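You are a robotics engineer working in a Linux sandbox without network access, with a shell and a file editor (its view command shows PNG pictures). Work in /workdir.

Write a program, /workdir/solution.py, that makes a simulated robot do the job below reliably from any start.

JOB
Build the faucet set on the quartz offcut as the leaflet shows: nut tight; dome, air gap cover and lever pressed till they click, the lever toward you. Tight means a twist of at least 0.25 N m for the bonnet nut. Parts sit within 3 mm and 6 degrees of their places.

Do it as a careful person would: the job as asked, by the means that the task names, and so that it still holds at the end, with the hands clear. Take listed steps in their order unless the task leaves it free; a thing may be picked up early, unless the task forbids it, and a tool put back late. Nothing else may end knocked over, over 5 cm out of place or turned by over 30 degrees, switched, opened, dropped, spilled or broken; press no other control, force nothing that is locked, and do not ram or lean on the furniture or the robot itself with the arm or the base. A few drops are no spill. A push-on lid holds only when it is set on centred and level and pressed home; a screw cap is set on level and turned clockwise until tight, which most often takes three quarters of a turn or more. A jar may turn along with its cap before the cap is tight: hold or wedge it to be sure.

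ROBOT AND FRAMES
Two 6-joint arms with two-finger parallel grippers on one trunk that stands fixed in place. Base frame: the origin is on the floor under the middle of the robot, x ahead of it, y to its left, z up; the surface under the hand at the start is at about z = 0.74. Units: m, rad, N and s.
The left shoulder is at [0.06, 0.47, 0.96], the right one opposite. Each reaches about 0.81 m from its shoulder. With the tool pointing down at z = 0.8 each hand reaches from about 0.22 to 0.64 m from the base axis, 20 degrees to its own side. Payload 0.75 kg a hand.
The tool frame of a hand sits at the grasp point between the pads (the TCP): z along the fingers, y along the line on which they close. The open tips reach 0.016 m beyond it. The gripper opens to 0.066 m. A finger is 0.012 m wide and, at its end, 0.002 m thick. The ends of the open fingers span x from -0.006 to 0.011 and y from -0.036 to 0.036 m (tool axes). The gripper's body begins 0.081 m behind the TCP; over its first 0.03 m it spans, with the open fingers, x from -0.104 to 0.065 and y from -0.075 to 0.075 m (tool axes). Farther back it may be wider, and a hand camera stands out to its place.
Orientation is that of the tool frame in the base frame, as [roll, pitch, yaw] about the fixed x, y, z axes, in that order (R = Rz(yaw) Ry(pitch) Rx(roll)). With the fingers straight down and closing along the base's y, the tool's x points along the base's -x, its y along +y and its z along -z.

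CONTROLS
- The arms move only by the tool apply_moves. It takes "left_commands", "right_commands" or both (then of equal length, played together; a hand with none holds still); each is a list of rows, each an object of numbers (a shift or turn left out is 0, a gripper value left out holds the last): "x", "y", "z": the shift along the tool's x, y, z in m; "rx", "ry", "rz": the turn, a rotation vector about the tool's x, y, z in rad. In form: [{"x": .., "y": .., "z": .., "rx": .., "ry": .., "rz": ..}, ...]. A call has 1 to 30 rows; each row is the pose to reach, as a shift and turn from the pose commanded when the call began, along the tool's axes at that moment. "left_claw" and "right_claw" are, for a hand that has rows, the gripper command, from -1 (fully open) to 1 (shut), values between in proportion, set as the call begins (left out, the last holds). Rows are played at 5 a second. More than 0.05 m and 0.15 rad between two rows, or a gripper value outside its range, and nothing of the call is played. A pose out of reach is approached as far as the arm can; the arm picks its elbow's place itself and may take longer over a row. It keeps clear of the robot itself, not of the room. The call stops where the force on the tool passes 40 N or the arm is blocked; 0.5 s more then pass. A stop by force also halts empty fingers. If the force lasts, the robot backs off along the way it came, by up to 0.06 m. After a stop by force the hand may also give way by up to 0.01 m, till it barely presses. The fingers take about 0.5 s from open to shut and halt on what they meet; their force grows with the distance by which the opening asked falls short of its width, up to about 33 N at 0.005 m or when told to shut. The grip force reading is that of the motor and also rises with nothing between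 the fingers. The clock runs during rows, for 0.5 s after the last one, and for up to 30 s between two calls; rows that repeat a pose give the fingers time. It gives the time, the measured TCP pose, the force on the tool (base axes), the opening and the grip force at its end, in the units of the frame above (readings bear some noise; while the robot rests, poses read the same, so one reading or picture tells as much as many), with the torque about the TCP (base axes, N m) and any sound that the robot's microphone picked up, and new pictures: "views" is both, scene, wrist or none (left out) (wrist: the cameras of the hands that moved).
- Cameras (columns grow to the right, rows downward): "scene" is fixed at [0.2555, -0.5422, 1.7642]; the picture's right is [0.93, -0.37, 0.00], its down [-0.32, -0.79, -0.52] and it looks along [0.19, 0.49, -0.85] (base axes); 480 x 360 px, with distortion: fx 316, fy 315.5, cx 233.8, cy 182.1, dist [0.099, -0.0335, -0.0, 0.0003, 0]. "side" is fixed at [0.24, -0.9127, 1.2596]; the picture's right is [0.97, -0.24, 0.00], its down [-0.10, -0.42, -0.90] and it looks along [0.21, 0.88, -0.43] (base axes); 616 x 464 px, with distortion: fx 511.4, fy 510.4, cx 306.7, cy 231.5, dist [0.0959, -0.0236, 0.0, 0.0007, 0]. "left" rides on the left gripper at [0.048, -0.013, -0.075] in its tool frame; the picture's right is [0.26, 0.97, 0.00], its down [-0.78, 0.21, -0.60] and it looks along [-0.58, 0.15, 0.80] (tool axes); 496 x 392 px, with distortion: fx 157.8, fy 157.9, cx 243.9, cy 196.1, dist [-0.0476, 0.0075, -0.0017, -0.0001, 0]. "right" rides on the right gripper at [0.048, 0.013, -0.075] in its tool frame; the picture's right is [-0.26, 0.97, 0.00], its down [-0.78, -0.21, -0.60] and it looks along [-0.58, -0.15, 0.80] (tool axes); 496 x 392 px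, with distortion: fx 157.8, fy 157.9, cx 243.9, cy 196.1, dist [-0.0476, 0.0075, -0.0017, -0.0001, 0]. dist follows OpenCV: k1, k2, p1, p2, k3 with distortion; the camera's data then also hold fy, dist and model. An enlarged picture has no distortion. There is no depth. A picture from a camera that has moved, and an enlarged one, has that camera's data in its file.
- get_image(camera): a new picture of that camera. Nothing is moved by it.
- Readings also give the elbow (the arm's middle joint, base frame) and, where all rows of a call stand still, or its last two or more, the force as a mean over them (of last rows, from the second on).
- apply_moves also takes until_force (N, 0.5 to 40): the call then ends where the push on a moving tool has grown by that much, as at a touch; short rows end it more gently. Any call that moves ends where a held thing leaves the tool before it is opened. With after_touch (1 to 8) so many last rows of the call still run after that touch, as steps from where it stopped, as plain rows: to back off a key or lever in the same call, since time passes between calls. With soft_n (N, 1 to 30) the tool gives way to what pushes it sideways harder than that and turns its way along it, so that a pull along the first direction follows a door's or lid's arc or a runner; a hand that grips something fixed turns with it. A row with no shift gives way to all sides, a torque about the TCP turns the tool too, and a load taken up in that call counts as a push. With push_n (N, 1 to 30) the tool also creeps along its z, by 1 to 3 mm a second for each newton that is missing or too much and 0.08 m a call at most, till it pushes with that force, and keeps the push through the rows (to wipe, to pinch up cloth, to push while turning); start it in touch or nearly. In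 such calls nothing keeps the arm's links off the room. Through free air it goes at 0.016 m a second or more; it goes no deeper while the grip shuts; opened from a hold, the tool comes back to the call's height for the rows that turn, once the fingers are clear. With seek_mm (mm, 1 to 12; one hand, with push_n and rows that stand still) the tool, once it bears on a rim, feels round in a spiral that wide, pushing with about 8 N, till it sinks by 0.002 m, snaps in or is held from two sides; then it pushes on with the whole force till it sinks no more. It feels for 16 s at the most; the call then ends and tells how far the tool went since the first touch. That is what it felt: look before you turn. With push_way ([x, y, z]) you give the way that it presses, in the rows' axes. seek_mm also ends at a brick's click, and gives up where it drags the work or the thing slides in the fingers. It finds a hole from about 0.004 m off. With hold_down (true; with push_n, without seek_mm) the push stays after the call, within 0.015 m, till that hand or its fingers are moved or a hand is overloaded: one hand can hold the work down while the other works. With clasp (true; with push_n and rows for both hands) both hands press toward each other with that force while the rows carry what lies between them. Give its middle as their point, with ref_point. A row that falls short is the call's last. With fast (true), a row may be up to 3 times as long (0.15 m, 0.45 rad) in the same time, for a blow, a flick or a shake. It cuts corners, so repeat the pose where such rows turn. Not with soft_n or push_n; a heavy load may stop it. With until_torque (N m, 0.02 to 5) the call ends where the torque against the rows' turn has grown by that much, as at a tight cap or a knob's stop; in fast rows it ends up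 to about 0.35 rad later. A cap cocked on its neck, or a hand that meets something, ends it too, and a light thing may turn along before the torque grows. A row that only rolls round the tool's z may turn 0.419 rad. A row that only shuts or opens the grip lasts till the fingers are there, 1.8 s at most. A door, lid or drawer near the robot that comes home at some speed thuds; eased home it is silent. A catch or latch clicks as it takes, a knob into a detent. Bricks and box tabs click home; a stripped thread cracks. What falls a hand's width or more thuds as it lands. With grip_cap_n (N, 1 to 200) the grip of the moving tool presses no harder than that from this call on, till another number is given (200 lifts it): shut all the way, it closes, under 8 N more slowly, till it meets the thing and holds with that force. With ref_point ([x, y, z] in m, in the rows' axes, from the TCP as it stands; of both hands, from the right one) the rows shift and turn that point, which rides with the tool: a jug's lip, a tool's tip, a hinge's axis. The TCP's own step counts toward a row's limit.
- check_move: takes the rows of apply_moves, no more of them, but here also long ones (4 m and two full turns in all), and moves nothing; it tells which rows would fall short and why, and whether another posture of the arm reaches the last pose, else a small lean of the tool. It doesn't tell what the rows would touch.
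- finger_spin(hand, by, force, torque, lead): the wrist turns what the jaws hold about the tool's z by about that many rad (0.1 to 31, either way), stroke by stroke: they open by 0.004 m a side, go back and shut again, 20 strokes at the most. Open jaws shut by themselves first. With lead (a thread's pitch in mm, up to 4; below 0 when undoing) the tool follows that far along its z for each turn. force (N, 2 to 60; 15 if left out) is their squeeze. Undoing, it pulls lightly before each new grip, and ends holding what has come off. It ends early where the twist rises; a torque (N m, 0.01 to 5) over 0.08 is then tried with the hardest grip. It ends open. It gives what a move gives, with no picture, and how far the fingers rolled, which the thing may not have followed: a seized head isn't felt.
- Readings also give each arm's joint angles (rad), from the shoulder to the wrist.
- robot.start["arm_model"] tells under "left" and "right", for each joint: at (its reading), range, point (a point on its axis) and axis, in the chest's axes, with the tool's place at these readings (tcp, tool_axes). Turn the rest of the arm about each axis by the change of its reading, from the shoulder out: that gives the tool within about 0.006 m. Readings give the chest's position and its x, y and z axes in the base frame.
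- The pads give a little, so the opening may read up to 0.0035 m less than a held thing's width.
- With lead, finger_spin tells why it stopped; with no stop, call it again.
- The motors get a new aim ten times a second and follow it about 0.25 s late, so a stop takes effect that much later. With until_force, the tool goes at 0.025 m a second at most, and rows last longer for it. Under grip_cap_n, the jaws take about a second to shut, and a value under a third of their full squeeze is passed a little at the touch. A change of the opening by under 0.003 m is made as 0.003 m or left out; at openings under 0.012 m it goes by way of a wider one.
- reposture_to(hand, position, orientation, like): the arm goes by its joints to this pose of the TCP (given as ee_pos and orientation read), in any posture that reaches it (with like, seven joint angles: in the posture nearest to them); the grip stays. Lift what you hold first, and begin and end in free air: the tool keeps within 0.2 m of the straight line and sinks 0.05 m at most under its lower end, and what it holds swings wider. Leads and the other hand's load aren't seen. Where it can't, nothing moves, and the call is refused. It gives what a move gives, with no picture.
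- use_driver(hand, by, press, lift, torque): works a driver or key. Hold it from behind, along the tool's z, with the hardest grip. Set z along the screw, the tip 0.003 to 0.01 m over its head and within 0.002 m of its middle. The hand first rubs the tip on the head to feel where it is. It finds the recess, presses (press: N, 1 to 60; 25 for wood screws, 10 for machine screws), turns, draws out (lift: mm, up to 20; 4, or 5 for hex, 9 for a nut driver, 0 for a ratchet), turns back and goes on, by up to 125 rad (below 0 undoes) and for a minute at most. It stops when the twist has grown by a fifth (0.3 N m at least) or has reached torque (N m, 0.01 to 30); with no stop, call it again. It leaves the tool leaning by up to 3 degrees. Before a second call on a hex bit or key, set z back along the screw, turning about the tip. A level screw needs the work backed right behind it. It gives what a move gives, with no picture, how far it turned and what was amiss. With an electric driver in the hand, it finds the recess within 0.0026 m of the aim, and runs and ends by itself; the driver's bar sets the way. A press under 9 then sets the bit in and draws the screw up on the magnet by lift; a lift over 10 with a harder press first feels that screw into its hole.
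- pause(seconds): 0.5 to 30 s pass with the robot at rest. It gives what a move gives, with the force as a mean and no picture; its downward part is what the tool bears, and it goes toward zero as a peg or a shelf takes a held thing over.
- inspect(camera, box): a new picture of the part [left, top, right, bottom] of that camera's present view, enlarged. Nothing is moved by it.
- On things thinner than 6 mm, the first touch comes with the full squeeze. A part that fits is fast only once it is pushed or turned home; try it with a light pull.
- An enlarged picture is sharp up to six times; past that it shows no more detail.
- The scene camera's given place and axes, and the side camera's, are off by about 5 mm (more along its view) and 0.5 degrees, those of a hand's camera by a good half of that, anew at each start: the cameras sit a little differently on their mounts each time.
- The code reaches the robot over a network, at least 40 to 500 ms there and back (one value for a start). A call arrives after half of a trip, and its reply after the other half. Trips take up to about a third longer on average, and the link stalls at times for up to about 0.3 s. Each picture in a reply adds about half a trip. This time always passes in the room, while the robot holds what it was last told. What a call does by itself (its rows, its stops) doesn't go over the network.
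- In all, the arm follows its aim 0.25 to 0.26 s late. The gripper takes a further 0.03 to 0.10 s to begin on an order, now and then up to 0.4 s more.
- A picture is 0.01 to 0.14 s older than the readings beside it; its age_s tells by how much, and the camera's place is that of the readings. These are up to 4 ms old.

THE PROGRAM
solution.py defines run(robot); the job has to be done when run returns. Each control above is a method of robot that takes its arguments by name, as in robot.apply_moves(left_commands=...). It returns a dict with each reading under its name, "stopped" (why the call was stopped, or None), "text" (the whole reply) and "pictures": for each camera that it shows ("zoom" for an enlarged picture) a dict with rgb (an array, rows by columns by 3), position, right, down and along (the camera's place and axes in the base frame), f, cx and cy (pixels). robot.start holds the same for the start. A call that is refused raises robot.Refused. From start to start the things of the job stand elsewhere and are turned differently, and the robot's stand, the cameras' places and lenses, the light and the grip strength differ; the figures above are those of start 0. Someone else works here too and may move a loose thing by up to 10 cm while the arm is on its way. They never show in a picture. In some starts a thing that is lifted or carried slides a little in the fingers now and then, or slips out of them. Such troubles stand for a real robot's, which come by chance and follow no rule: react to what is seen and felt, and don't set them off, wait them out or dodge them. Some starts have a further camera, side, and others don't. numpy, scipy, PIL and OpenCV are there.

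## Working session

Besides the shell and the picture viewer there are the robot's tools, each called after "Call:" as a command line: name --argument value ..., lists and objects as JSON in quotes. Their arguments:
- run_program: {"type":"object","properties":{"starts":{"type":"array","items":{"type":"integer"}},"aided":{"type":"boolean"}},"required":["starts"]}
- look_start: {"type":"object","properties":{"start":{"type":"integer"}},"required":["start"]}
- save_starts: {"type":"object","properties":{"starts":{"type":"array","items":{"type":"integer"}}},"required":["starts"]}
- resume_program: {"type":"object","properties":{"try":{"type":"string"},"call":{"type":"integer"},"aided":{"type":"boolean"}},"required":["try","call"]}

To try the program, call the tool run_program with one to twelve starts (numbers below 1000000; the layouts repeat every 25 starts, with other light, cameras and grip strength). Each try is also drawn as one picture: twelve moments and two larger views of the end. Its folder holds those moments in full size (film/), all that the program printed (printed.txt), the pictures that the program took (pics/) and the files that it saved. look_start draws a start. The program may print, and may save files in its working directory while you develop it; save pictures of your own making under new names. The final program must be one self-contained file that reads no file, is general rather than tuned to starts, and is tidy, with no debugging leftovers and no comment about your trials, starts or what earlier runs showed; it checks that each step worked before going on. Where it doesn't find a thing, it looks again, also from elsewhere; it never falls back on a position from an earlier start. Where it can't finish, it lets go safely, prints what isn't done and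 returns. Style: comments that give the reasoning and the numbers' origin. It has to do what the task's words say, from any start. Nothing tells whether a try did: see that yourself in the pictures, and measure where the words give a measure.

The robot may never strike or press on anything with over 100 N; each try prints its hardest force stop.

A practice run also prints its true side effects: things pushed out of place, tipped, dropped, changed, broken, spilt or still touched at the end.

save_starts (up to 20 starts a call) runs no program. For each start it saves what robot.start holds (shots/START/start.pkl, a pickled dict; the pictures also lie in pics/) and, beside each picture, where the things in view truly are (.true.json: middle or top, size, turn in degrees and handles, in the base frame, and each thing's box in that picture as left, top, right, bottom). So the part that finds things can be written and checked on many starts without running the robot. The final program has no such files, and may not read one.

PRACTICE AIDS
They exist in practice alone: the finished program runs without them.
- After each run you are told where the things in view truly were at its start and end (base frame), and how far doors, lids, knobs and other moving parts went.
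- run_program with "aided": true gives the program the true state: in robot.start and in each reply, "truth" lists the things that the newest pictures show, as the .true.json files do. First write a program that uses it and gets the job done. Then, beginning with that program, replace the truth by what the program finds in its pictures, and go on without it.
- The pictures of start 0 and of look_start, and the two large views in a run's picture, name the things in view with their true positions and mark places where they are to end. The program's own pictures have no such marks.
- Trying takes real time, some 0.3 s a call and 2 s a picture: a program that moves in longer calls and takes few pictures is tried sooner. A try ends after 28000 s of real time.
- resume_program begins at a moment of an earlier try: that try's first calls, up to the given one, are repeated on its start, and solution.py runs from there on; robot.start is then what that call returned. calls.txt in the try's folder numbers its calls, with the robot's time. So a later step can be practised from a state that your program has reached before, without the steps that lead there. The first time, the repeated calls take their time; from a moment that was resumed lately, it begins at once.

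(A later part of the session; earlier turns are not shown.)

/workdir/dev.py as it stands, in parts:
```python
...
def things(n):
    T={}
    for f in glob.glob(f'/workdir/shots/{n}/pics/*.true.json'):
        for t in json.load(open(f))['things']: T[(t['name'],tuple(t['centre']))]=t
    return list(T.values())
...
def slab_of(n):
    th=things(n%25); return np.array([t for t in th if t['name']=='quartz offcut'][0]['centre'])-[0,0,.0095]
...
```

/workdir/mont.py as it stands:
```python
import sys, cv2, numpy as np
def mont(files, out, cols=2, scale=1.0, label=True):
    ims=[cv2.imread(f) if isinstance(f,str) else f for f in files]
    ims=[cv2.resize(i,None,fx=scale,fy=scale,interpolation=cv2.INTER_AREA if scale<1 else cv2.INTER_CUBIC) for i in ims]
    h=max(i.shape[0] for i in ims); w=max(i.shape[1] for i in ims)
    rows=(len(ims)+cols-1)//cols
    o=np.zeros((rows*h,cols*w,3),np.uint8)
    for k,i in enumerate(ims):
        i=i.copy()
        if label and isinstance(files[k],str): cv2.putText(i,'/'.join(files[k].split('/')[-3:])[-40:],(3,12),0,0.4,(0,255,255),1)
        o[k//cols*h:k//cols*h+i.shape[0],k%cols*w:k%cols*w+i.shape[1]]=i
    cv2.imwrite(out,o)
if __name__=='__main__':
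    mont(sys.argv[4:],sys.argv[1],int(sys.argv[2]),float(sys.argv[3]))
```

```bash
cd /workdir; cat src/c_models.py src/d_vision.py
```

```text
# ----------------------------------------------------------------------------
# The kit, in mm, as measured in enlarged pictures. A part's frame has its
# origin on the axis at the bottom, z up, and its front (tube, key, handle,
# nozzle) toward -x: the way it stands in the finished set.
# ----------------------------------------------------------------------------

FINE = 1.5 * MM

BASE_RING = Shape(Turned("chrome", [(21.9, 0, 0.7), (29, 0, 0.7), (29, 5), (26.8, 9.8, 1), (21.9, 9.8, 1)], step=FINE))
BEARING_RING = Shape(Turned("white", [(21.9, 0, 1), (27, 0, 1), (27, 3.2, 0.3), (26.2, 4), (22.9, 4, 0.3),
                                      (21.9, 3, 1)], step=FINE))
RINGS = BASE_RING, BEARING_RING
SPOUT = Shape(Turned("chrome", [(22, 0, 0.5), (27, 0, 1), (27, 48, 1), (22, 48, 1)]),
              rod("chrome", 10, (-25, 0, 20.4), (-167, 0, 73)), rod("chrome", 10, (-164, 0, 75), (-180, 0, 64)),
              Turned("chrome", [(0, 44.7), (11, 44.7, 1), (11, 64, 0.5), (0, 64)], at=(-180, 0, 0)))
CARTRIDGE = Shape(Turned("blue", [(0, 0), (15.9, 0, 0.5), (17.35, 1.5), (17.35, 35.3, 0.7), (15.4, 36.6, 0.3),
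                                  (12.45, 36.6, 0.7), (12.45, 53.7, 0.7), (10.5, 55.2, 0.3), (0, 55.2)], step=FINE),
                  block("white", (-4.4, 4.4), (-4.4, 4.4), (55.2, 73), step=FINE),
                  Hull("red", [(x, side * y, z) for x in (-20.5, -17) for side in (1, -1)
                               for y, z in ((0.8, 12), (2.6, 16), (2.6, 24.5))], step=FINE))
NUT = Shape(Turned("brass", [(22, 0, 1), (26.35, 0, 1), (26.35, 24, 1), (13, 24, 1), (13, 20, 0.5), (22, 20)],
                   step=FINE))
DOME = Shape(Turned("chrome", [(22, 0, 1), (26.2, 0, 1), (26.2, 8), (24.1, 11.5), (21, 13.2), (13.2, 14.2, 1),
                               (13.2, 0, 0.3)], step=FINE))
LEVER = Shape(Turned("chrome", [(0, 0), (19.5, 0, 1), (19.5, 19), (16, 24.6, 1), (0, 24.6)]),
              Hull("chrome", [(x, y, z - d) for x, z in ((-17, 21.2), (-97, 34)) for y in (-8.1, 8.1) for d in (0, 6)]))
COVER = Shape(Turned("chrome", [(0, 44), (20.1, 44), (20.1, 0), (22.5, 0, 1), (22.5, 46), (20.1, 52, 1), (0, 52)]),
              Turned("dark", [(0, 43), (19.5, 43), (19.5, 0, 1), (20, 0), (20, 44), (0, 44)]))
PUMP = Shape(Turned("white", [(0, 0), (3.1, 0), (5.6, 2.5), (5.6, 44.5), (0, 44.5)], step=FINE),
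             Turned("chrome", [(0, 44.5), (12.9, 44.5, 1), (12.9, 59, 1), (5.1, 59, 0.7), (5.1, 75, 0.7),
                               (12.9, 75, 1), (12.9, 88), (11.4, 89.5, 1), (0, 89.5)], step=FINE),
             rod("chrome", 3.5, (-12, 0, 84), (-60, 0, 82)), rod("chrome", 3.3, (-59, 0, 83), (-66, 0, 74)))

# The slab with what is fixed to it: the faucet body, the air gap's stub and
# the soap flange. The origin is on the body's axis in the slab's top face.
SIDE = 95
SLAB = Shape(block("quartz", (-60, 60), (-140, 140), (-30, 0), step=4 * MM),
             Turned("brass", [(0, 0), (21.1, 0, 1), (21.1, 17.9, 1), (21.1, 20.1, 1), (21.1, 46.9, 1), (21.1, 49.1, 1),
                              (21.1, 74.5), (19.6, 76, 0.7), (19, 76, 0.7), (17.8, 74.8, 0.5), (17.8, 51), (0, 51)]),
             Turned("white", [(0, 0), (24, 0, 1), (24, 3, 0.5), (18.6, 3, 1), (18.6, 39, 0.5), (15.5, 42, 0.3),
                              (0, 42)], at=(0, SIDE, 0)),
             Turned("chrome", [(0, 0), (19.4, 0, 1), (19.4, 14, 1), (8.7, 14, 1), (6, 11.5, 1), (6, 1), (0, 1)],
                    at=(0, -SIDE, 0)))


def peg(x, y, radius, height):
    return Turned("wood", [(0, -55), (radius, -55, 0.5), (radius, height - 55, 1), (0, height - 55)], (x, y, 0),
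                  step=3 * MM)


# The kit board under the slab, with its stands, in the slab's frame.
BOARD_X, BOARD_Y, BOARD_TOP, TABLE_TOP, TABLE_EDGE = (-150, 170), (-440, 440), -55.5, -67.5, -290
BOARD = Shape(block("wood", BOARD_X, BOARD_Y, (TABLE_TOP, BOARD_TOP), step=8 * MM))
RING_PEGS = np.array([(-75, y, -48) for y in (215, 300, 385)])      # where a ring rests on a peg's shoulder
STANDS = Shape(peg(70, 215, 20.5, 33), peg(70, 395, 11.5, 44), peg(120, -215, 16, 5), peg(120, -215, 5, 18),
               peg(120, -300, 16, 43), *(peg(x, y, r, h) for x, y, _ in RING_PEGS for r, h in ((24, 7), (20, 11))))
# The A3 leaflet leans back on its easel, somewhere along the back of the board.
LEAFLET = Shape(Hull("white", [(x, y, z) for x, z in ((188, -67), (340, 200), (400, -67)) for y in (-220, 220)],
                     step=8 * MM))


# ----------------------------------------------------------------------------
# The gripper, in mm along the tool's axes, from the task's figures and from
# pictures that one hand took of the other
# ----------------------------------------------------------------------------

WIDEST = 0.066
# Cuts through a finger: z, the span in x, and the span in y beyond half the opening.
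FINGER_CUTS = [(16, (-1.3, 8.4), (0.2, 1.9)), (-20, (-13.6, 16.5), (3.3, 15.6)), (-36, (-24, 20), (4, 22)),
               (-52, (-33, 30), (5, 26)), (-75, (-26, 21), (6, 25))]
PAD = np.array([3.5, 0, 8]) * MM       # the middle of a fingertip's solid end
PINCH = np.array([5, 0, 13]) * MM      # where the tapered fingers bear on a part


@lru_cache(maxsize=64)
def fingers(opening_mm, cuts=len(FINGER_CUTS)):
    return Shape(*(Hull("black", [(x, side * (opening_mm / 2 + y), z) for z, xs, ys in pair for x in xs for y in ys],
                        crease=0, step=(1 if cuts == 2 else 6) * MM)
                   for side in (1, -1) for pair in zip(FINGER_CUTS, FINGER_CUTS[1:cuts])))


TIPS = Shape(*fingers(round(WIDEST / MM), 2).solids)
TIPS.edges = TIPS.edges[TIPS.edges[:, 2] > -17 * MM]        # without the cut where the model ends


@lru_cache(maxsize=2)
def palm(camera_side):
    """The rail, the wrist, the hand camera on its stalk and the bracket opposite."""
    coarse = dict(step=10 * MM)
    return Shape(block("black", (-30, 20), (-75, 75), (-105, -75), **coarse),
                 block("black", (-34, 30), (-35, 35), (-215, -105), **coarse),
                 block("black", (20, 65), (-2 * camera_side, 32 * camera_side), (-96, -68), **coarse),
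                 block("black", (-125, -30), (-26, 26), (-148, -92), **coarse))
# ----------------------------------------------------------------------------
# Pictures, and fitting a solid's edges to them
# ----------------------------------------------------------------------------

SLOPE_UNIT = np.float32(1e-4)      # slopes of brightness are kept as 16-bit multiples of this


def sample(image, pixels):
    """The image's values at pixels (..., 2), interpolated."""
    flat = pixels.reshape(-1, 2).astype(np.float32)
    padded = np.vstack([flat, np.zeros((-len(flat) % 512 or 512, 2), np.float32)]).reshape(-1, 512, 2)
    values = cv2.remap(image, padded, None, cv2.INTER_LINEAR, borderMode=cv2.BORDER_REPLICATE)
    return values.reshape(-1, *image.shape[2:])[:len(flat)].reshape(pixels.shape[:-1] + image.shape[2:])


def ramp(x, low, high):
    return np.clip((x - low) / (high - low), 0, 1)


def mirrors_wood(normals, rays):
    """Where chrome shows the table or the furniture; elsewhere it shows the grey room."""
    return rays[..., 2] - 2 * np.sum(rays * normals, -1) * normals[..., 2] < 0.35


class Camera:
    """An undistorted camera. Its pose has x to the right, y down and z along
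    the view; `scene` lists what may hide other things."""

    def __init__(self, T, f, centre, size):
        self.T, self.f, self.centre, self.size, self.scene = T, f, np.array(centre), np.array(size), []

    @property
    def eye(self):
        return self.T[:3, 3]

    def project(self, points):
        local = (points - self.eye) @ self.T[:3, :3]
        return self.centre + self.f * local[..., :2] / np.maximum(local[..., 2:], 1e-4)

    def rays(self, pixels):
        flat = (pixels - self.centre) / self.f
        return np.concatenate([flat, np.ones_like(flat[..., :1])], -1) @ self.T[:3, :3].T

    def at_height(self, pixels, z):
        """The points at the height z that show at these pixels."""
        rays = self.rays(pixels)
        return self.eye + rays * ((z - self.eye[2]) / np.minimum(rays[..., 2], -0.05))[..., None]

    def inside(self, pixels, border=2):
        return np.all((pixels > border) & (pixels < self.size - 1 - border), -1)

    def seen(self, shape, T, points, outward):
        # Lifted off their own surface, so that this can't hide them.
        lifted = points + 0.2 * MM * outward + 0.5 * MM * unit(self.eye - points)
        return unhidden(self.eye, lifted, [(shape, T)] + self.scene)

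    def contour(self, shape, T, limit=500):
        """The shape's visible edges: points, pixels, unit normals in the
        picture (outward on the outline), weights and rows in shape.edges."""
        E = shape.edges
        to_eye = (self.eye - T[:3, 3]) @ T[:3, :3] - E[:, :3]
        front_a, front_b = (np.einsum("ij,ij->i", to_eye, E[:, k:k + 3]) > 0 for k in (6, 9))
        weight = np.where(front_a != front_b, np.maximum(E[:, 12], 0.7), E[:, 12] * front_a)
        rows = np.flatnonzero(weight > 0)
        rows = rows[self.inside(self.project(apply(T, E[rows, :3])))]
        rows = rows[::1 + len(rows) // (2 * limit)]
        outward = unit(E[rows, 6:9] + E[rows, 9:12]) @ T[:3, :3].T
        points = apply(T, E[rows, :3])
        clear = self.seen(shape, T, points, outward)
        rows, points, outward = rows[clear], points[clear], outward[clear]
        pixels = self.project(points)
        along = unit(self.project(points + 1e-4 * E[rows, 3:6] @ T[:3, :3].T) - pixels)
        normals = along[:, ::-1] * [1, -1]
        flipped = np.einsum("ij,ij->i", normals, self.project(points + 1e-4 * outward) - pixels) < 0
        return points, pixels, np.where(flipped[:, None], -normals, normals), weight[rows], rows

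    def surface(self, shape, T):
        """The visible rows of shape.skin, placed at T, and the area that each shows the camera."""
        skin = transformed(shape.skin, T)
        facing = np.einsum("ij,ij->i", unit(self.eye - skin[:, :3]), skin[:, 3:6])
        rows = np.flatnonzero((facing > 0.15) & self.inside(self.project(skin[:, :3])))
        rows = rows[self.seen(shape, T, skin[rows, :3], skin[rows, 3:6])]
        return rows, skin[rows], facing[rows] * skin[rows, 6]


class Picture(Camera):
    """An enlarged (hence undistorted) picture."""

    def __init__(self, data):
        axes = Rotation.from_matrix(np.column_stack([data["right"], data["down"], data["along"]])).as_matrix()
        super().__init__(pose(data["position"], axes), data["f"], (data["cx"], data["cy"]), data["rgb"].shape[1::-1])
        self.rgb = data["rgb"]
        # Ratios make contrast independent of the exposure. Shadows change only
        # the first of the three tones, so the two colour tones count for more.
        smooth = cv2.GaussianBlur(data["rgb"].astype(np.float32), (0, 0), 1.1) + 12
        mix = np.float32([[1 / 3, 1 / 3, 1 / 3], [1, 0, -1], [-0.5, 1, -0.5]])
        level = cv2.GaussianBlur(smooth, (0, 0), 5)
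        self.slopes = [np.int16(cv2.Sobel(smooth, cv2.CV_32F, i, 1 - i, scale=1 / 8) / level @ mix.T * [1, 1.5, 1.5] / SLOPE_UNIT)
                       for i in (1, 0)]
        # Colours are taken relative to the wood, which cancels the camera's cast.
        # From there grey lies at -0.28 in warmth, brass at 0.55 and blue at -1.1.
        tones = np.log(smooth) @ mix.T
        wood = tones[(tones[..., 0] > 4) & (tones[..., 1] > 0.14) & (tones[..., 1] < 0.6)]
        light, warm, green = np.moveaxis(tones - np.float32(np.median(wood, 0) if len(wood) > 2000 else [0, 0.3, 0.06]), -1, 0)
        grey = ramp(-warm, 0.08, 0.2) * ramp(warm, -0.7, -0.5) * ramp(np.abs(green + 0.04), 0.14, 0.08)
        # White plastic is brighter than the wood beside it, in the same shade; chrome only where it glints.
        wooden = ramp(np.abs(warm), 0.15, 0.08) + 1e-3
        white = grey * ramp(light - cv2.blur(light * wooden, (31, 31)) / cv2.blur(wooden, (31, 31)), 0, 0.15)
        self.colours = np.array([grey - 0.3 * white, 0.4 * grey + 0.6 * white,
                                 ramp(warm, 0.22, 0.36) * ramp(green, 0.05, 0.1),
                                 ramp(-warm, 0.5, 0.7) * ramp(green, -0.26, -0.18),
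                                 ramp(-green, 0.15, 0.3) * ramp(warm, -0.35, -0.1), ramp(-light, 0.6, 1)], np.float16)
        self.free = np.ones(light.shape, bool)

    @cached_property
    def layers(self):
        """For edges square to each of 8 directions, how much more of one each pixel shows than those round it."""
        dx, dy = (slope * SLOPE_UNIT for slope in self.slopes)
        slopes = [norm(dx * np.cos(a) + dy * np.sin(a)) for a in np.arange(8, dtype=np.float32) * np.pi / 8]
        strengths = [np.maximum(across - slopes[k - 4], 0) / (across + 0.02) for k, across in enumerate(slopes)]
        layers = np.array([cv2.GaussianBlur(s, (0, 0), 1.3) - cv2.blur(s, (25, 25)) for s in strengths], np.float16)
        return np.pad(layers[:, 1:-1, 1:-1], ((0, 0), (1, 1), (1, 1)))

    def claim(self, scene):
        """Sets aside the pixels that known things cover, so that nothing else is seen in them."""
        coarse = np.stack(np.meshgrid(*(np.arange(0.5, n, 2) for n in self.size)), -1)
        free = unhidden(self.eye, self.eye + 2 * self.rays(coarse.reshape(-1, 2)), scene).reshape(coarse.shape[:2])
        self.free &= cv2.resize(cv2.erode(free.astype(np.uint8), None), tuple(self.size.tolist())) > 0
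        self.colours *= self.free

    def colouring(self, shape, T):
        """The visible area of each colour, and how much of it shows that colour."""
        rows, skin, facing = self.surface(shape, T)
        facing[shape.chrome[rows] & mirrors_wood(skin[:, 3:6], unit(skin[:, :3] - self.eye))] = 0
        u, v = self.project(skin[:, :3]).round().astype(int).T
        found = self.colours[shape.colours[rows], v, u]
        return np.array([np.bincount(shape.colours[rows], weights, DARK + 1) for weights in (facing, facing * found)], float)

    def edges_across(self, pixels, normals, reach):
        """Along each normal, the offsets of the edges that run square to it,
        and their strengths from 0 to 1."""
        offsets = np.arange(-reach - 1, reach + 2)
        at = pixels[:, None] + offsets[:, None] * normals[:, None]
        dx, dy = (sample(slope, at) * SLOPE_UNIT for slope in self.slopes)
        nx, ny = normals[:, 0, None, None], normals[:, 1, None, None]
        across, along = norm(dx * nx + dy * ny), norm(dy * nx - dx * ny)
        before, here, after = across[:, :-2], across[:, 1:-1], across[:, 2:]
        peak = (here >= before) & (here > after) & self.inside(at[:, 1:-1], 1)
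        # Grain gives about 0.005 a pixel, chrome's side against the board 0.02.
        square = np.maximum(here - 2 * along[:, 1:-1], 0)
        strength = peak * square / (here + 0.02)
        fraction = 0.5 * (before - after) / np.minimum(before - 2 * here + after, -1e-9)
        keep = np.argsort(-strength, 1)[:, :6]
        return (np.take_along_axis(offsets[1:-1] + np.clip(fraction, -0.5, 0.5), keep, 1),
                np.take_along_axis(strength, keep, 1))

    def motion(self, points, normals, pivot):
        """Pixels along the normals for a small shift and turn about the pivot."""
        local = (points - self.eye) @ self.T[:3, :3]
        g = np.column_stack([normals, -np.einsum("ij,ij->i", normals, local[:, :2]) / local[:, 2]])
        g = (g * self.f / local[:, 2:]) @ self.T[:3, :3].T
        return np.hstack([g, np.cross(points - pivot, g)])

    def support(self, shape, T, width=1.5):
        """How much of the shape's contour lies on edges (0 to 1), and how many
        samples of it are in sight."""
        _, pixels, normals, weight, _ = self.contour(shape, T)
        if len(pixels) < 8:
            return 0.0, len(pixels)
        offsets, strength = self.edges_across(pixels, normals, int(3 * width))
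        found = (strength * np.exp(-0.5 * (offsets / width) ** 2)).max(1)
        return float(found @ weight / weight.sum()), len(pixels)

    def evidence(self, shape, T, shifts):
        """How much speaks for the shape being at T, moved by each of the shifts:
        about 1 for every 80 pixels of contour that lie on a plain edge."""
        points, pixels, normals, weight, _ = self.contour(shape, T, 120)
        # An edge counts once, however many rims of a part seen edge-on crowd onto it.
        apart = pixels[:, None] - pixels
        nearness = (apart ** 2).sum(-1) / 8 ** 2 + (apart * normals).sum(-1) ** 2 / 2 ** 2
        weight = weight / (np.exp(-0.5 * nearness) * (normals @ normals.T) ** 2).sum(1)
        local, shifts = (np.float32(x @ self.T[:3, :3]).T for x in (points - self.eye, shifts))
        x, y, z = local[:, None] + shifts[..., None]
        # What leaves the picture meets its rim, where the layers are empty.
        u, v = (np.clip(w / z * np.float32(self.f) + np.float32(middle + 0.5), 0, size - 1).astype(np.int32)
                for w, middle, size in zip((x, y), self.centre, self.size))
        return self.layers[np.round(bearing(normals) / np.pi * 8).astype(int) % 8, v, u] @ weight

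    def align(self, shape, T, reach):
        """T, shifted across the view by up to so many pixels to put its contour on edges."""
        _, pixels, normals, weight, _ = self.contour(shape, T, 150)
        if not len(pixels):
            return T
        shifts = np.mgrid[-reach:reach + 1:2, -reach:reach + 1:2].reshape(2, -1).T
        at = pixels + shifts[:, None]
        dx, dy = (sample(cv2.GaussianBlur(slope, (0, 0), 1.5), at) * SLOPE_UNIT for slope in self.slopes)
        nx, ny = normals[:, :1], normals[:, 1:]
        across, along = norm(dx * nx + dy * ny), norm(dy * nx - dx * ny)
        best = shifts[np.argmax(((across - along) / (across + along + 0.015) * self.inside(at)) @ weight)]
        return moved(T, self.T[:3, :2] @ best * ((apply(T, shape.middle) - self.eye) @ self.T[:3, 2]) / self.f)


def doubt(shift, turn):
    """Information matrix for standard deviations (a number or one an axis)."""
    return np.diag(1 / np.r_[np.broadcast_to(shift, 3), np.broadcast_to(turn, 3)] ** 2)


def doubt_about(frame, T, shift, turn):
    """Like doubt, for the pose T, but with shifts and turns taken in another frame."""
    lever = np.eye(6)
    lever[:3, 3:] = np.cross(np.eye(3), frame[:3, 3] - T[:3, 3]).T
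    lever = np.kron(np.eye(2), frame[:3, :3].T) @ lever
    return lever.T @ doubt(shift, turn) @ lever


def fit(pictures, shape, T, prior, widths=(8, 4, 2, 1.2), expected=None):
    """Moves the pose T till the shape's contours lie on the pictures' edges.

    Each contour point is drawn to the edges near it, within a width (pixels)
    that shrinks round by round; the prior ties the pose to the expected one.
    Returns the pose and its information matrix.
    """
    expected = T if expected is None else expected
    information = prior
    for width in widths:
        parts = []
        for picture in pictures:
            points, pixels, normals, weight, _ = picture.contour(shape, T)
            if len(points):
                # Neighbouring samples share their errors: a picture counts as 60 of them.
                parts.append((picture.motion(points, normals, T[:3, 3]), weight * min(1, 60 / weight.sum()),
                              *picture.edges_across(pixels, normals, int(2.5 * width) + 2)))
        if not parts:
            break
        J, weight, offsets, strength = (np.concatenate(column) for column in zip(*parts))
        away, step = difference(T, expected), np.zeros(6)
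        for w in np.linspace(width, max(0.55 * width, 1.0), 6):
            pull = strength ** 2 * np.exp(-0.5 * ((offsets - (J @ step)[:, None]) / w) ** 2)
            total = pull.sum(1)
            trust = weight * total / (total + 0.12) / (0.5 * w) ** 2
            information = prior + J.T @ (trust[:, None] * J)
            step = np.linalg.solve(information, J.T @ (trust * (pull * offsets).sum(1) / (total + 1e-9)) - prior @ away)
        T = moved(T, step[:3], step[3:])
    return T, information


def fanned(unit_turn, reach, count):
    """Turns either way as far as the reach: fine below the unit, ever coarser beyond."""
    return unit_turn * np.sinh(np.linspace(-1, 1, count) * np.arcsinh(reach / unit_turn))


def hunt(pictures, shape, expected, prior, poses, reaches, axes=np.eye(3), loyalty=0.5):
    """The pose that pictures bear out best, and the evidence for it.

    Each of the poses is tried with all shifts up to the reaches along the
    axes, and the best few tries are fitted. Straying from the expected pose
    costs only a logarithm, times the loyalty: things are mostly where they
    were, but what has slipped may have gone far.
    """
    def square(deviations):
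        return np.sum(deviations @ prior * deviations, -1)

    def evidence(poses, shifts):
        return np.array([sum(picture.evidence(shape, T, shifts) for picture in pictures) for T in poses])

    rates = np.vstack([picture.motion(*picture.contour(shape, expected)[:3:2], 0)[:, :3] @ axes for picture in pictures])
    if not len(rates):
        return expected, 0.0
    # From one shift to the next the contour moves by 2 pixels.
    counts = 1 + 2 * np.ceil(np.sqrt((rates ** 2).mean(0)) * reaches / 2).astype(int)
    shifts = np.stack(np.meshgrid(*map(np.linspace, -np.array(reaches), reaches, counts)), -1).reshape(-1, 3) @ axes.T
    deviations = np.array([difference(T, expected) for T in poses])[:, None] + np.pad(shifts, ((0, 0), (0, 3)))
    scores = evidence(poses, shifts) - loyalty * np.log1p(square(deviations))
    fits = [fit(pictures, shape, expected, prior, (10, 6, 4, 2, 1.2))[0]]
    for _ in range(4):
        i, j = np.unravel_index(scores.argmax(), scores.shape)
        scores[square(deviations - deviations[i, j]) < 3 ** 2] = -np.inf
        fits.append(fit(pictures, shape, moved(poses[i], shifts[j]), prior, (3, 2, 1.2))[0])
    found = evidence(fits, np.zeros((1, 3)))[:, 0]
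    best = np.argmax(found - loyalty * np.log1p(square(np.array([difference(T, expected) for T in fits]))))
    return fits[best], found[best]
```

```bash
cd /workdir; cat dev.py | head -80; python - <<'E'
from dev import *
for L in range(20):
    try: th=things(L)
    except Exception as e: continue
    S=slab_of(L)
    print(L, '; '.join(f"{t['name'].split()[-1][:4]}{tuple(int(round(v)) for v in (np.array(t['centre'])-S)*1000)}t{t.get('tilt',0):.0f}" for t in th if any(k in t['name'] for k in('lever','cover','pump','cartr','spout','dome','nut'))))
E
```

```text
import glob,pickle,sys,time,json
for _f in sorted(glob.glob('/workdir/src/*.py')):
    exec(compile(open(_f).read(),_f,'exec'))
from mont import mont
SHAPES = {id(v): k for k, v in list(globals().items()) if isinstance(v, Shape)}
VERB=[0]
def note(tag,picture=None,items=(),**v):
    if VERB[0]: print(tag,v)
np.set_printoptions(precision=3,suppress=True,linewidth=200)
def draw(pic,items,scale=2,text='',im=None,crop=None):
    im=cv2.resize(cv2.cvtColor(pic.rgb,cv2.COLOR_RGB2BGR),None,fx=scale,fy=scale,interpolation=cv2.INTER_CUBIC)
    cols=[(0,0,255),(0,255,0),(255,0,255),(255,255,0),(0,160,255),(255,0,0)]
    for k,(sh,T) in enumerate(items):
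        _,px,nr,w,_=pic.contour(sh,T,limit=3000)
        for u in (px+0.5)*scale-0.5: cv2.circle(im,(int(u[0]*8),int(u[1]*8)),6,cols[k%6],-1,cv2.LINE_AA,3)
    if text: cv2.putText(im,text,(3,14),0,0.5,(0,255,255),1)
    return im
def load(run):
    L=pickle.load(open(f'/workdir/runs/{run}/log.pkl','rb')); out=[]
    for d in L:
        p=Picture(d); p.d=d; out.append(p)
    return out
def grid(pic,O,U,V,ur,vr,ppm=8,text=''):
    """picture resampled on the plane O+uU+vV (mm), with a grid"""
    u=np.arange(ur[0],ur[1],1/ppm); v=np.arange(vr[1],vr[0],-1/ppm)
    P=O+MM*(u[None,:,None]*U+v[:,None,None]*V)
    im=cv2.remap(cv2.cvtColor(pic.rgb,cv2.COLOR_RGB2BGR),pic.project(P).astype(np.float32),None,cv2.INTER_CUBIC); o=im.copy()
    for a in range(int(np.ceil(ur[0]/5))*5,int(ur[1]),5):
        x=int(round((a-ur[0])*ppm)); cv2.line(o,(x,0),(x,im.shape[0]),(0,0,255) if a%10==0 else (255,128,0),1)
    for a in range(int(np.ceil(vr[0]/5))*5,int(vr[1]),5):
        y=int(round((vr[1]-a)*ppm)); cv2.line(o,(0,y),(im.shape[1],y),(0,0,255) if a%10==0 else (255,128,0),1)
    im=cv2.addWeighted(im,0.7,o,0.3,0)
    for a in range(int(np.ceil(ur[0]/10))*10,int(ur[1]),10): cv2.putText(im,str(a),(int((a-ur[0])*ppm)+1,im.shape[0]-3),0,0.35,(0,255,255),1)
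    for a in range(int(np.ceil(vr[0]/10))*10,int(vr[1]),10): cv2.putText(im,str(a),(1,int((vr[1]-a)*ppm)-1),0,0.35,(0,255,255),1)
    cv2.putText(im,text,(30,12),0,0.45,(0,255,255),1)
    return im
from scipy.spatial import cKDTree
def coarse(pic,sh,T,reach=30,step=2):
    """shift across the view that puts the contour on edges"""
    _,px,nr,w,_=pic.contour(sh,T,limit=150)
    g=np.mgrid[-reach:reach+1:step,-reach:reach+1:step].reshape(2,-1).T
    dx=cv2.GaussianBlur(pic.dx,(0,0),1.5); dy=cv2.GaussianBlur(pic.dy,(0,0),1.5)
    at=px[None]+g[:,None]; a=sample(dx,at); b=sample(dy,at)
    nx,ny=nr[None,:,0,None],nr[None,:,1,None]
    ac=norm(a*nx+b*ny); al=norm(b*nx-a*ny)
    s=((ac-al)/(ac+al+0.015)*pic.inside(at))@w
    d=g[s.argmax()]; c=apply(T,sh.middle); z=(c-pic.eye)@pic.T[:3,2]
    return moved(T,pic.T[:3,:2]@d*z/pic.f)
def shapefit(build,P,free,obs,widths=(4,3,2,1.5,1.2),sig=1.0):
    """obs: list of [pic,T,prior,T0]"""
    P=dict(P)
    for width in widths:
        sh=build(P); pert=[]
        for k in free:
            Q=dict(P); Q[k]+=0.002; s2=build(Q)
            i=cKDTree(np.c_[s2.edges[:,:3],1e-3*(s2.edges[:,6:9]+s2.edges[:,9:12])]).query(np.c_[sh.edges[:,:3],1e-3*(sh.edges[:,6:9]+sh.edges[:,9:12])])[1]
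            d=(s2.edges[i,:3]-sh.edges[:,:3])/0.002; d[norm(d)>0.01]=0; pert.append(d)
        n=len(obs); m=len(free); rowsJ=[];W=[];O=[];S=[]
        H0=np.zeros((6*n+m,)*2); g0=np.zeros(6*n+m)
        for a,(pic,T,prior,T0) in enumerate(obs):
            pts,px,nr,w,rows=pic.contour(sh,T,limit=1000)
            J=np.zeros((len(pts),6*n+m)); Jp=pic.motion(pts,nr,T[:3,3]); J[:,6*a:6*a+6]=Jp
            for b,d in enumerate(pert): J[:,6*n+b]=np.sum(Jp[:,:3]*(d[rows]@T[:3,:3].T),1)
            o,s=pic.edges_across(px,nr,int(2.5*width)+2); rowsJ.append(J);W.append(w*min(1,150/w.sum()));O.append(o);S.append(s)
            H0[6*a:6*a+6,6*a:6*a+6]=prior; g0[6*a:6*a+6]=prior@difference(T,T0)
        H0[6*n:,6*n:]=np.eye(m)/sig**2
        J,W,O,S=map(np.concatenate,(rowsJ,W,O,S)); st=np.zeros(6*n+m)
        for w in np.linspace(width,max(1,0.6*width),6):
            pull=S**2*np.exp(-0.5*((O-(J@st)[:,None])/w)**2); tot=pull.sum(1); tr=W*tot/(tot+0.12)/(0.5*w)**2
            H=H0+J.T@(tr[:,None]*J); st=np.linalg.solve(H,J.T@(tr*(pull*O).sum(1)/(tot+1e-9))-g0)
        for a,o in enumerate(obs): o[1]=moved(o[1],st[6*a:6*a+3],st[6*a+3:6*a+6])
        for b,k in enumerate(free): P[k]+=st[6*n+b]
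    sd=np.sqrt(np.diag(np.linalg.inv(H))[6*n:])
    print(' '.join(f'{k}={P[k]:.2f}({s:.2f})' for k,s in zip(free,sd)))
    return P
def hough(obs,at,rr,zr,ppm=8,text='',occl=None):
    r=np.arange(rr[0],rr[1],1/ppm*2)+1e-3; z=np.arange(zr[1],zr[0],-1/ppm*2); acc=np.zeros((len(z),len(r)))
    t=np.arange(48)*2*np.pi/48; c=np.c_[np.cos(t),np.sin(t),0*t]; tg=np.c_[-np.sin(t),np.cos(t),0*t]
    for o in obs:
        pic,T=o[:2]
0 spou(126, 375, -34)t20; cart(-147, -122, -19)t0; pump(50, -267, -45)t92; nut(-135, -277, -43)t0; cove(-147, -373, -48)t0; leve(80, -215, -32)t2; cove(162, -315, -29)t0
1 spou(72, 334, -29)t16; cart(-136, -66, -19)t0; pump(43, -273, -45)t92; nut(-125, -264, -43)t0; cove(-156, -347, -50)t25; leve(55, -202, -37)t0; cove(123, -383, -29)t0
2 spou(70, 298, -12)t0; cart(-97, -100, -19)t0; pump(71, -364, -45)t92; nut(-69, -212, -43)t0; cove(-110, -436, -48)t0; leve(80, -230, -37)t0; cove(140, -354, -29)t0
3 spou(159, 282, -36)t12; cart(-114, -142, -19)t0; pump(126, -433, -49)t95; nut(-161, -244, -46)t21; cove(-112, -351, -48)t0; leve(113, -223, -35)t4; cove(19, -410, -29)t0
4 spou(70, 298, -12)t0; cart(-230, -253, -51)t90; pump(141, -289, -50)t92; nut(-105, -126, -43)t0; cove(-56, -413, -48)t0; leve(80, -215, -32)t2; cove(115, -354, -29)t0
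5 spou(82, 329, -29)t16; cart(-107, -24, -19)t0; pump(134, -262, -45)t93; nut(-106, -283, -43)t0; cove(-26, -415, -48)t0; leve(23, -228, -37)t0; cove(-20, -334, -29)t0
6 spou(70, 298, -12)t0; cart(-248, -212, -48)t90; pump(124, -413, -46)t92; nut(-109, -143, -43)t0; cove(-48, -362, -48)t0; leve(80, -214, -37)t0; cove(36, -390, -29)t0
7 spou(137, 284, -34)t20; cart(-116, 23, -19)t0; pump(103, -399, -45)t92; nut(-49, -285, -43)t0; cove(-162, -314, -52)t19; leve(110, -202, -37)t0; cove(6, -429, -29)t0
8 spou(112, 344, -34)t21; cart(-210, -230, -49)t90; pump(64, -417, -36)t116; nut(-164, -104, -47)t19; cove(-115, -426, -48)t0; leve(80, -215, -32)t2; cove(129, -418, -29)t0
9 spou(104, 361, -34)t20; cart(-123, -169, -19)t0; pump(16, -313, -45)t92; nut(-168, -247, -48)t17; cove(-142, -372, -48)t0; leve(80, -215, -32)t2; cove(160, -298, -29)t0
10 spou(127, 282, -29)t16; cart(-126, -113, -19)t0; pump(-18, -305, -45)t92; nut(-157, -264, -45)t26; cove(-127, -431, -48)t0; leve(80, -215, -32)t2; cove(77, -477, -44)t90
11 spou(86, 303, -29)t16; cart(-118, -39, -19)t0; pump(165, -434, -50)t92; nut(-157, -286, -45)t25; cove(-77, -323, -48)t0; leve(119, -121, -37)t0; cove(125, -360, -29)t0
12 spou(110, 296, -29)t16; cart(-216, -59, -48)t90; pump(151, -311, -45)t91; nut(-162, -287, -46)t20; cove(-50, -443, -49)t28; leve(80, -215, -32)t2; cove(84, -418, -29)t0
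13 spou(163, 246, -23)t1; cart(-136, -55, -19)t0; pump(60, -432, -52)t43; nut(-141, -145, -43)t0; cove(-89, -347, -48)t0; leve(43, -252, -37)t0; cove(212, -277, -45)t90
14 spou(104, 329, -29)t16; cart(-113, -178, -19)t0; pump(9, -302, -45)t92; nut(-133, -93, -43)t0; cove(-146, -347, -48)t0; leve(80, -215, -32)t2; cove(19, -418, -29)t0
15 spou(102, 339, -34)t21; cart(-135, -23, -19)t0; pump(166, -359, -45)t92; nut(-128, -280, -43)t0; cove(-48, -381, -48)t0; leve(64, -215, -37)t0; cove(90, -426, -29)t0
16 spou(125, 272, -29)t16; cart(-144, -74, -19)t0; pump(101, -248, -43)t92; nut(-43, -271, -43)t0; cove(-121, -426, -48)t0; leve(126, -141, -37)t0; cove(97, -477, -44)t90
17 spou(129, 336, -34)t20; cart(-47, -184, -19)t0; pump(41, -301, -45)t92; nut(-165, -272, -47)t19; cove(-31, -407, -48)t0; leve(80, -215, -32)t2; cove(57, -370, -29)t0
18 spou(70, 298, -12)t0; cart(-131, -9, -19)t0; pump(-19, -358, -45)t92; nut(-119, -96, -43)t0; cove(-85, -376, -48)t0; leve(80, -215, -32)t2; cove(112, -377, -29)t0
19 spou(32, 364, -34)t20; cart(-138, -11, -19)t0; pump(65, -312, -45)t92; nut(-133, -117, -43)t0; cove(-164, -343, -52)t18; leve(35, -202, -37)t0; cove(17, -368, -29)t0
```

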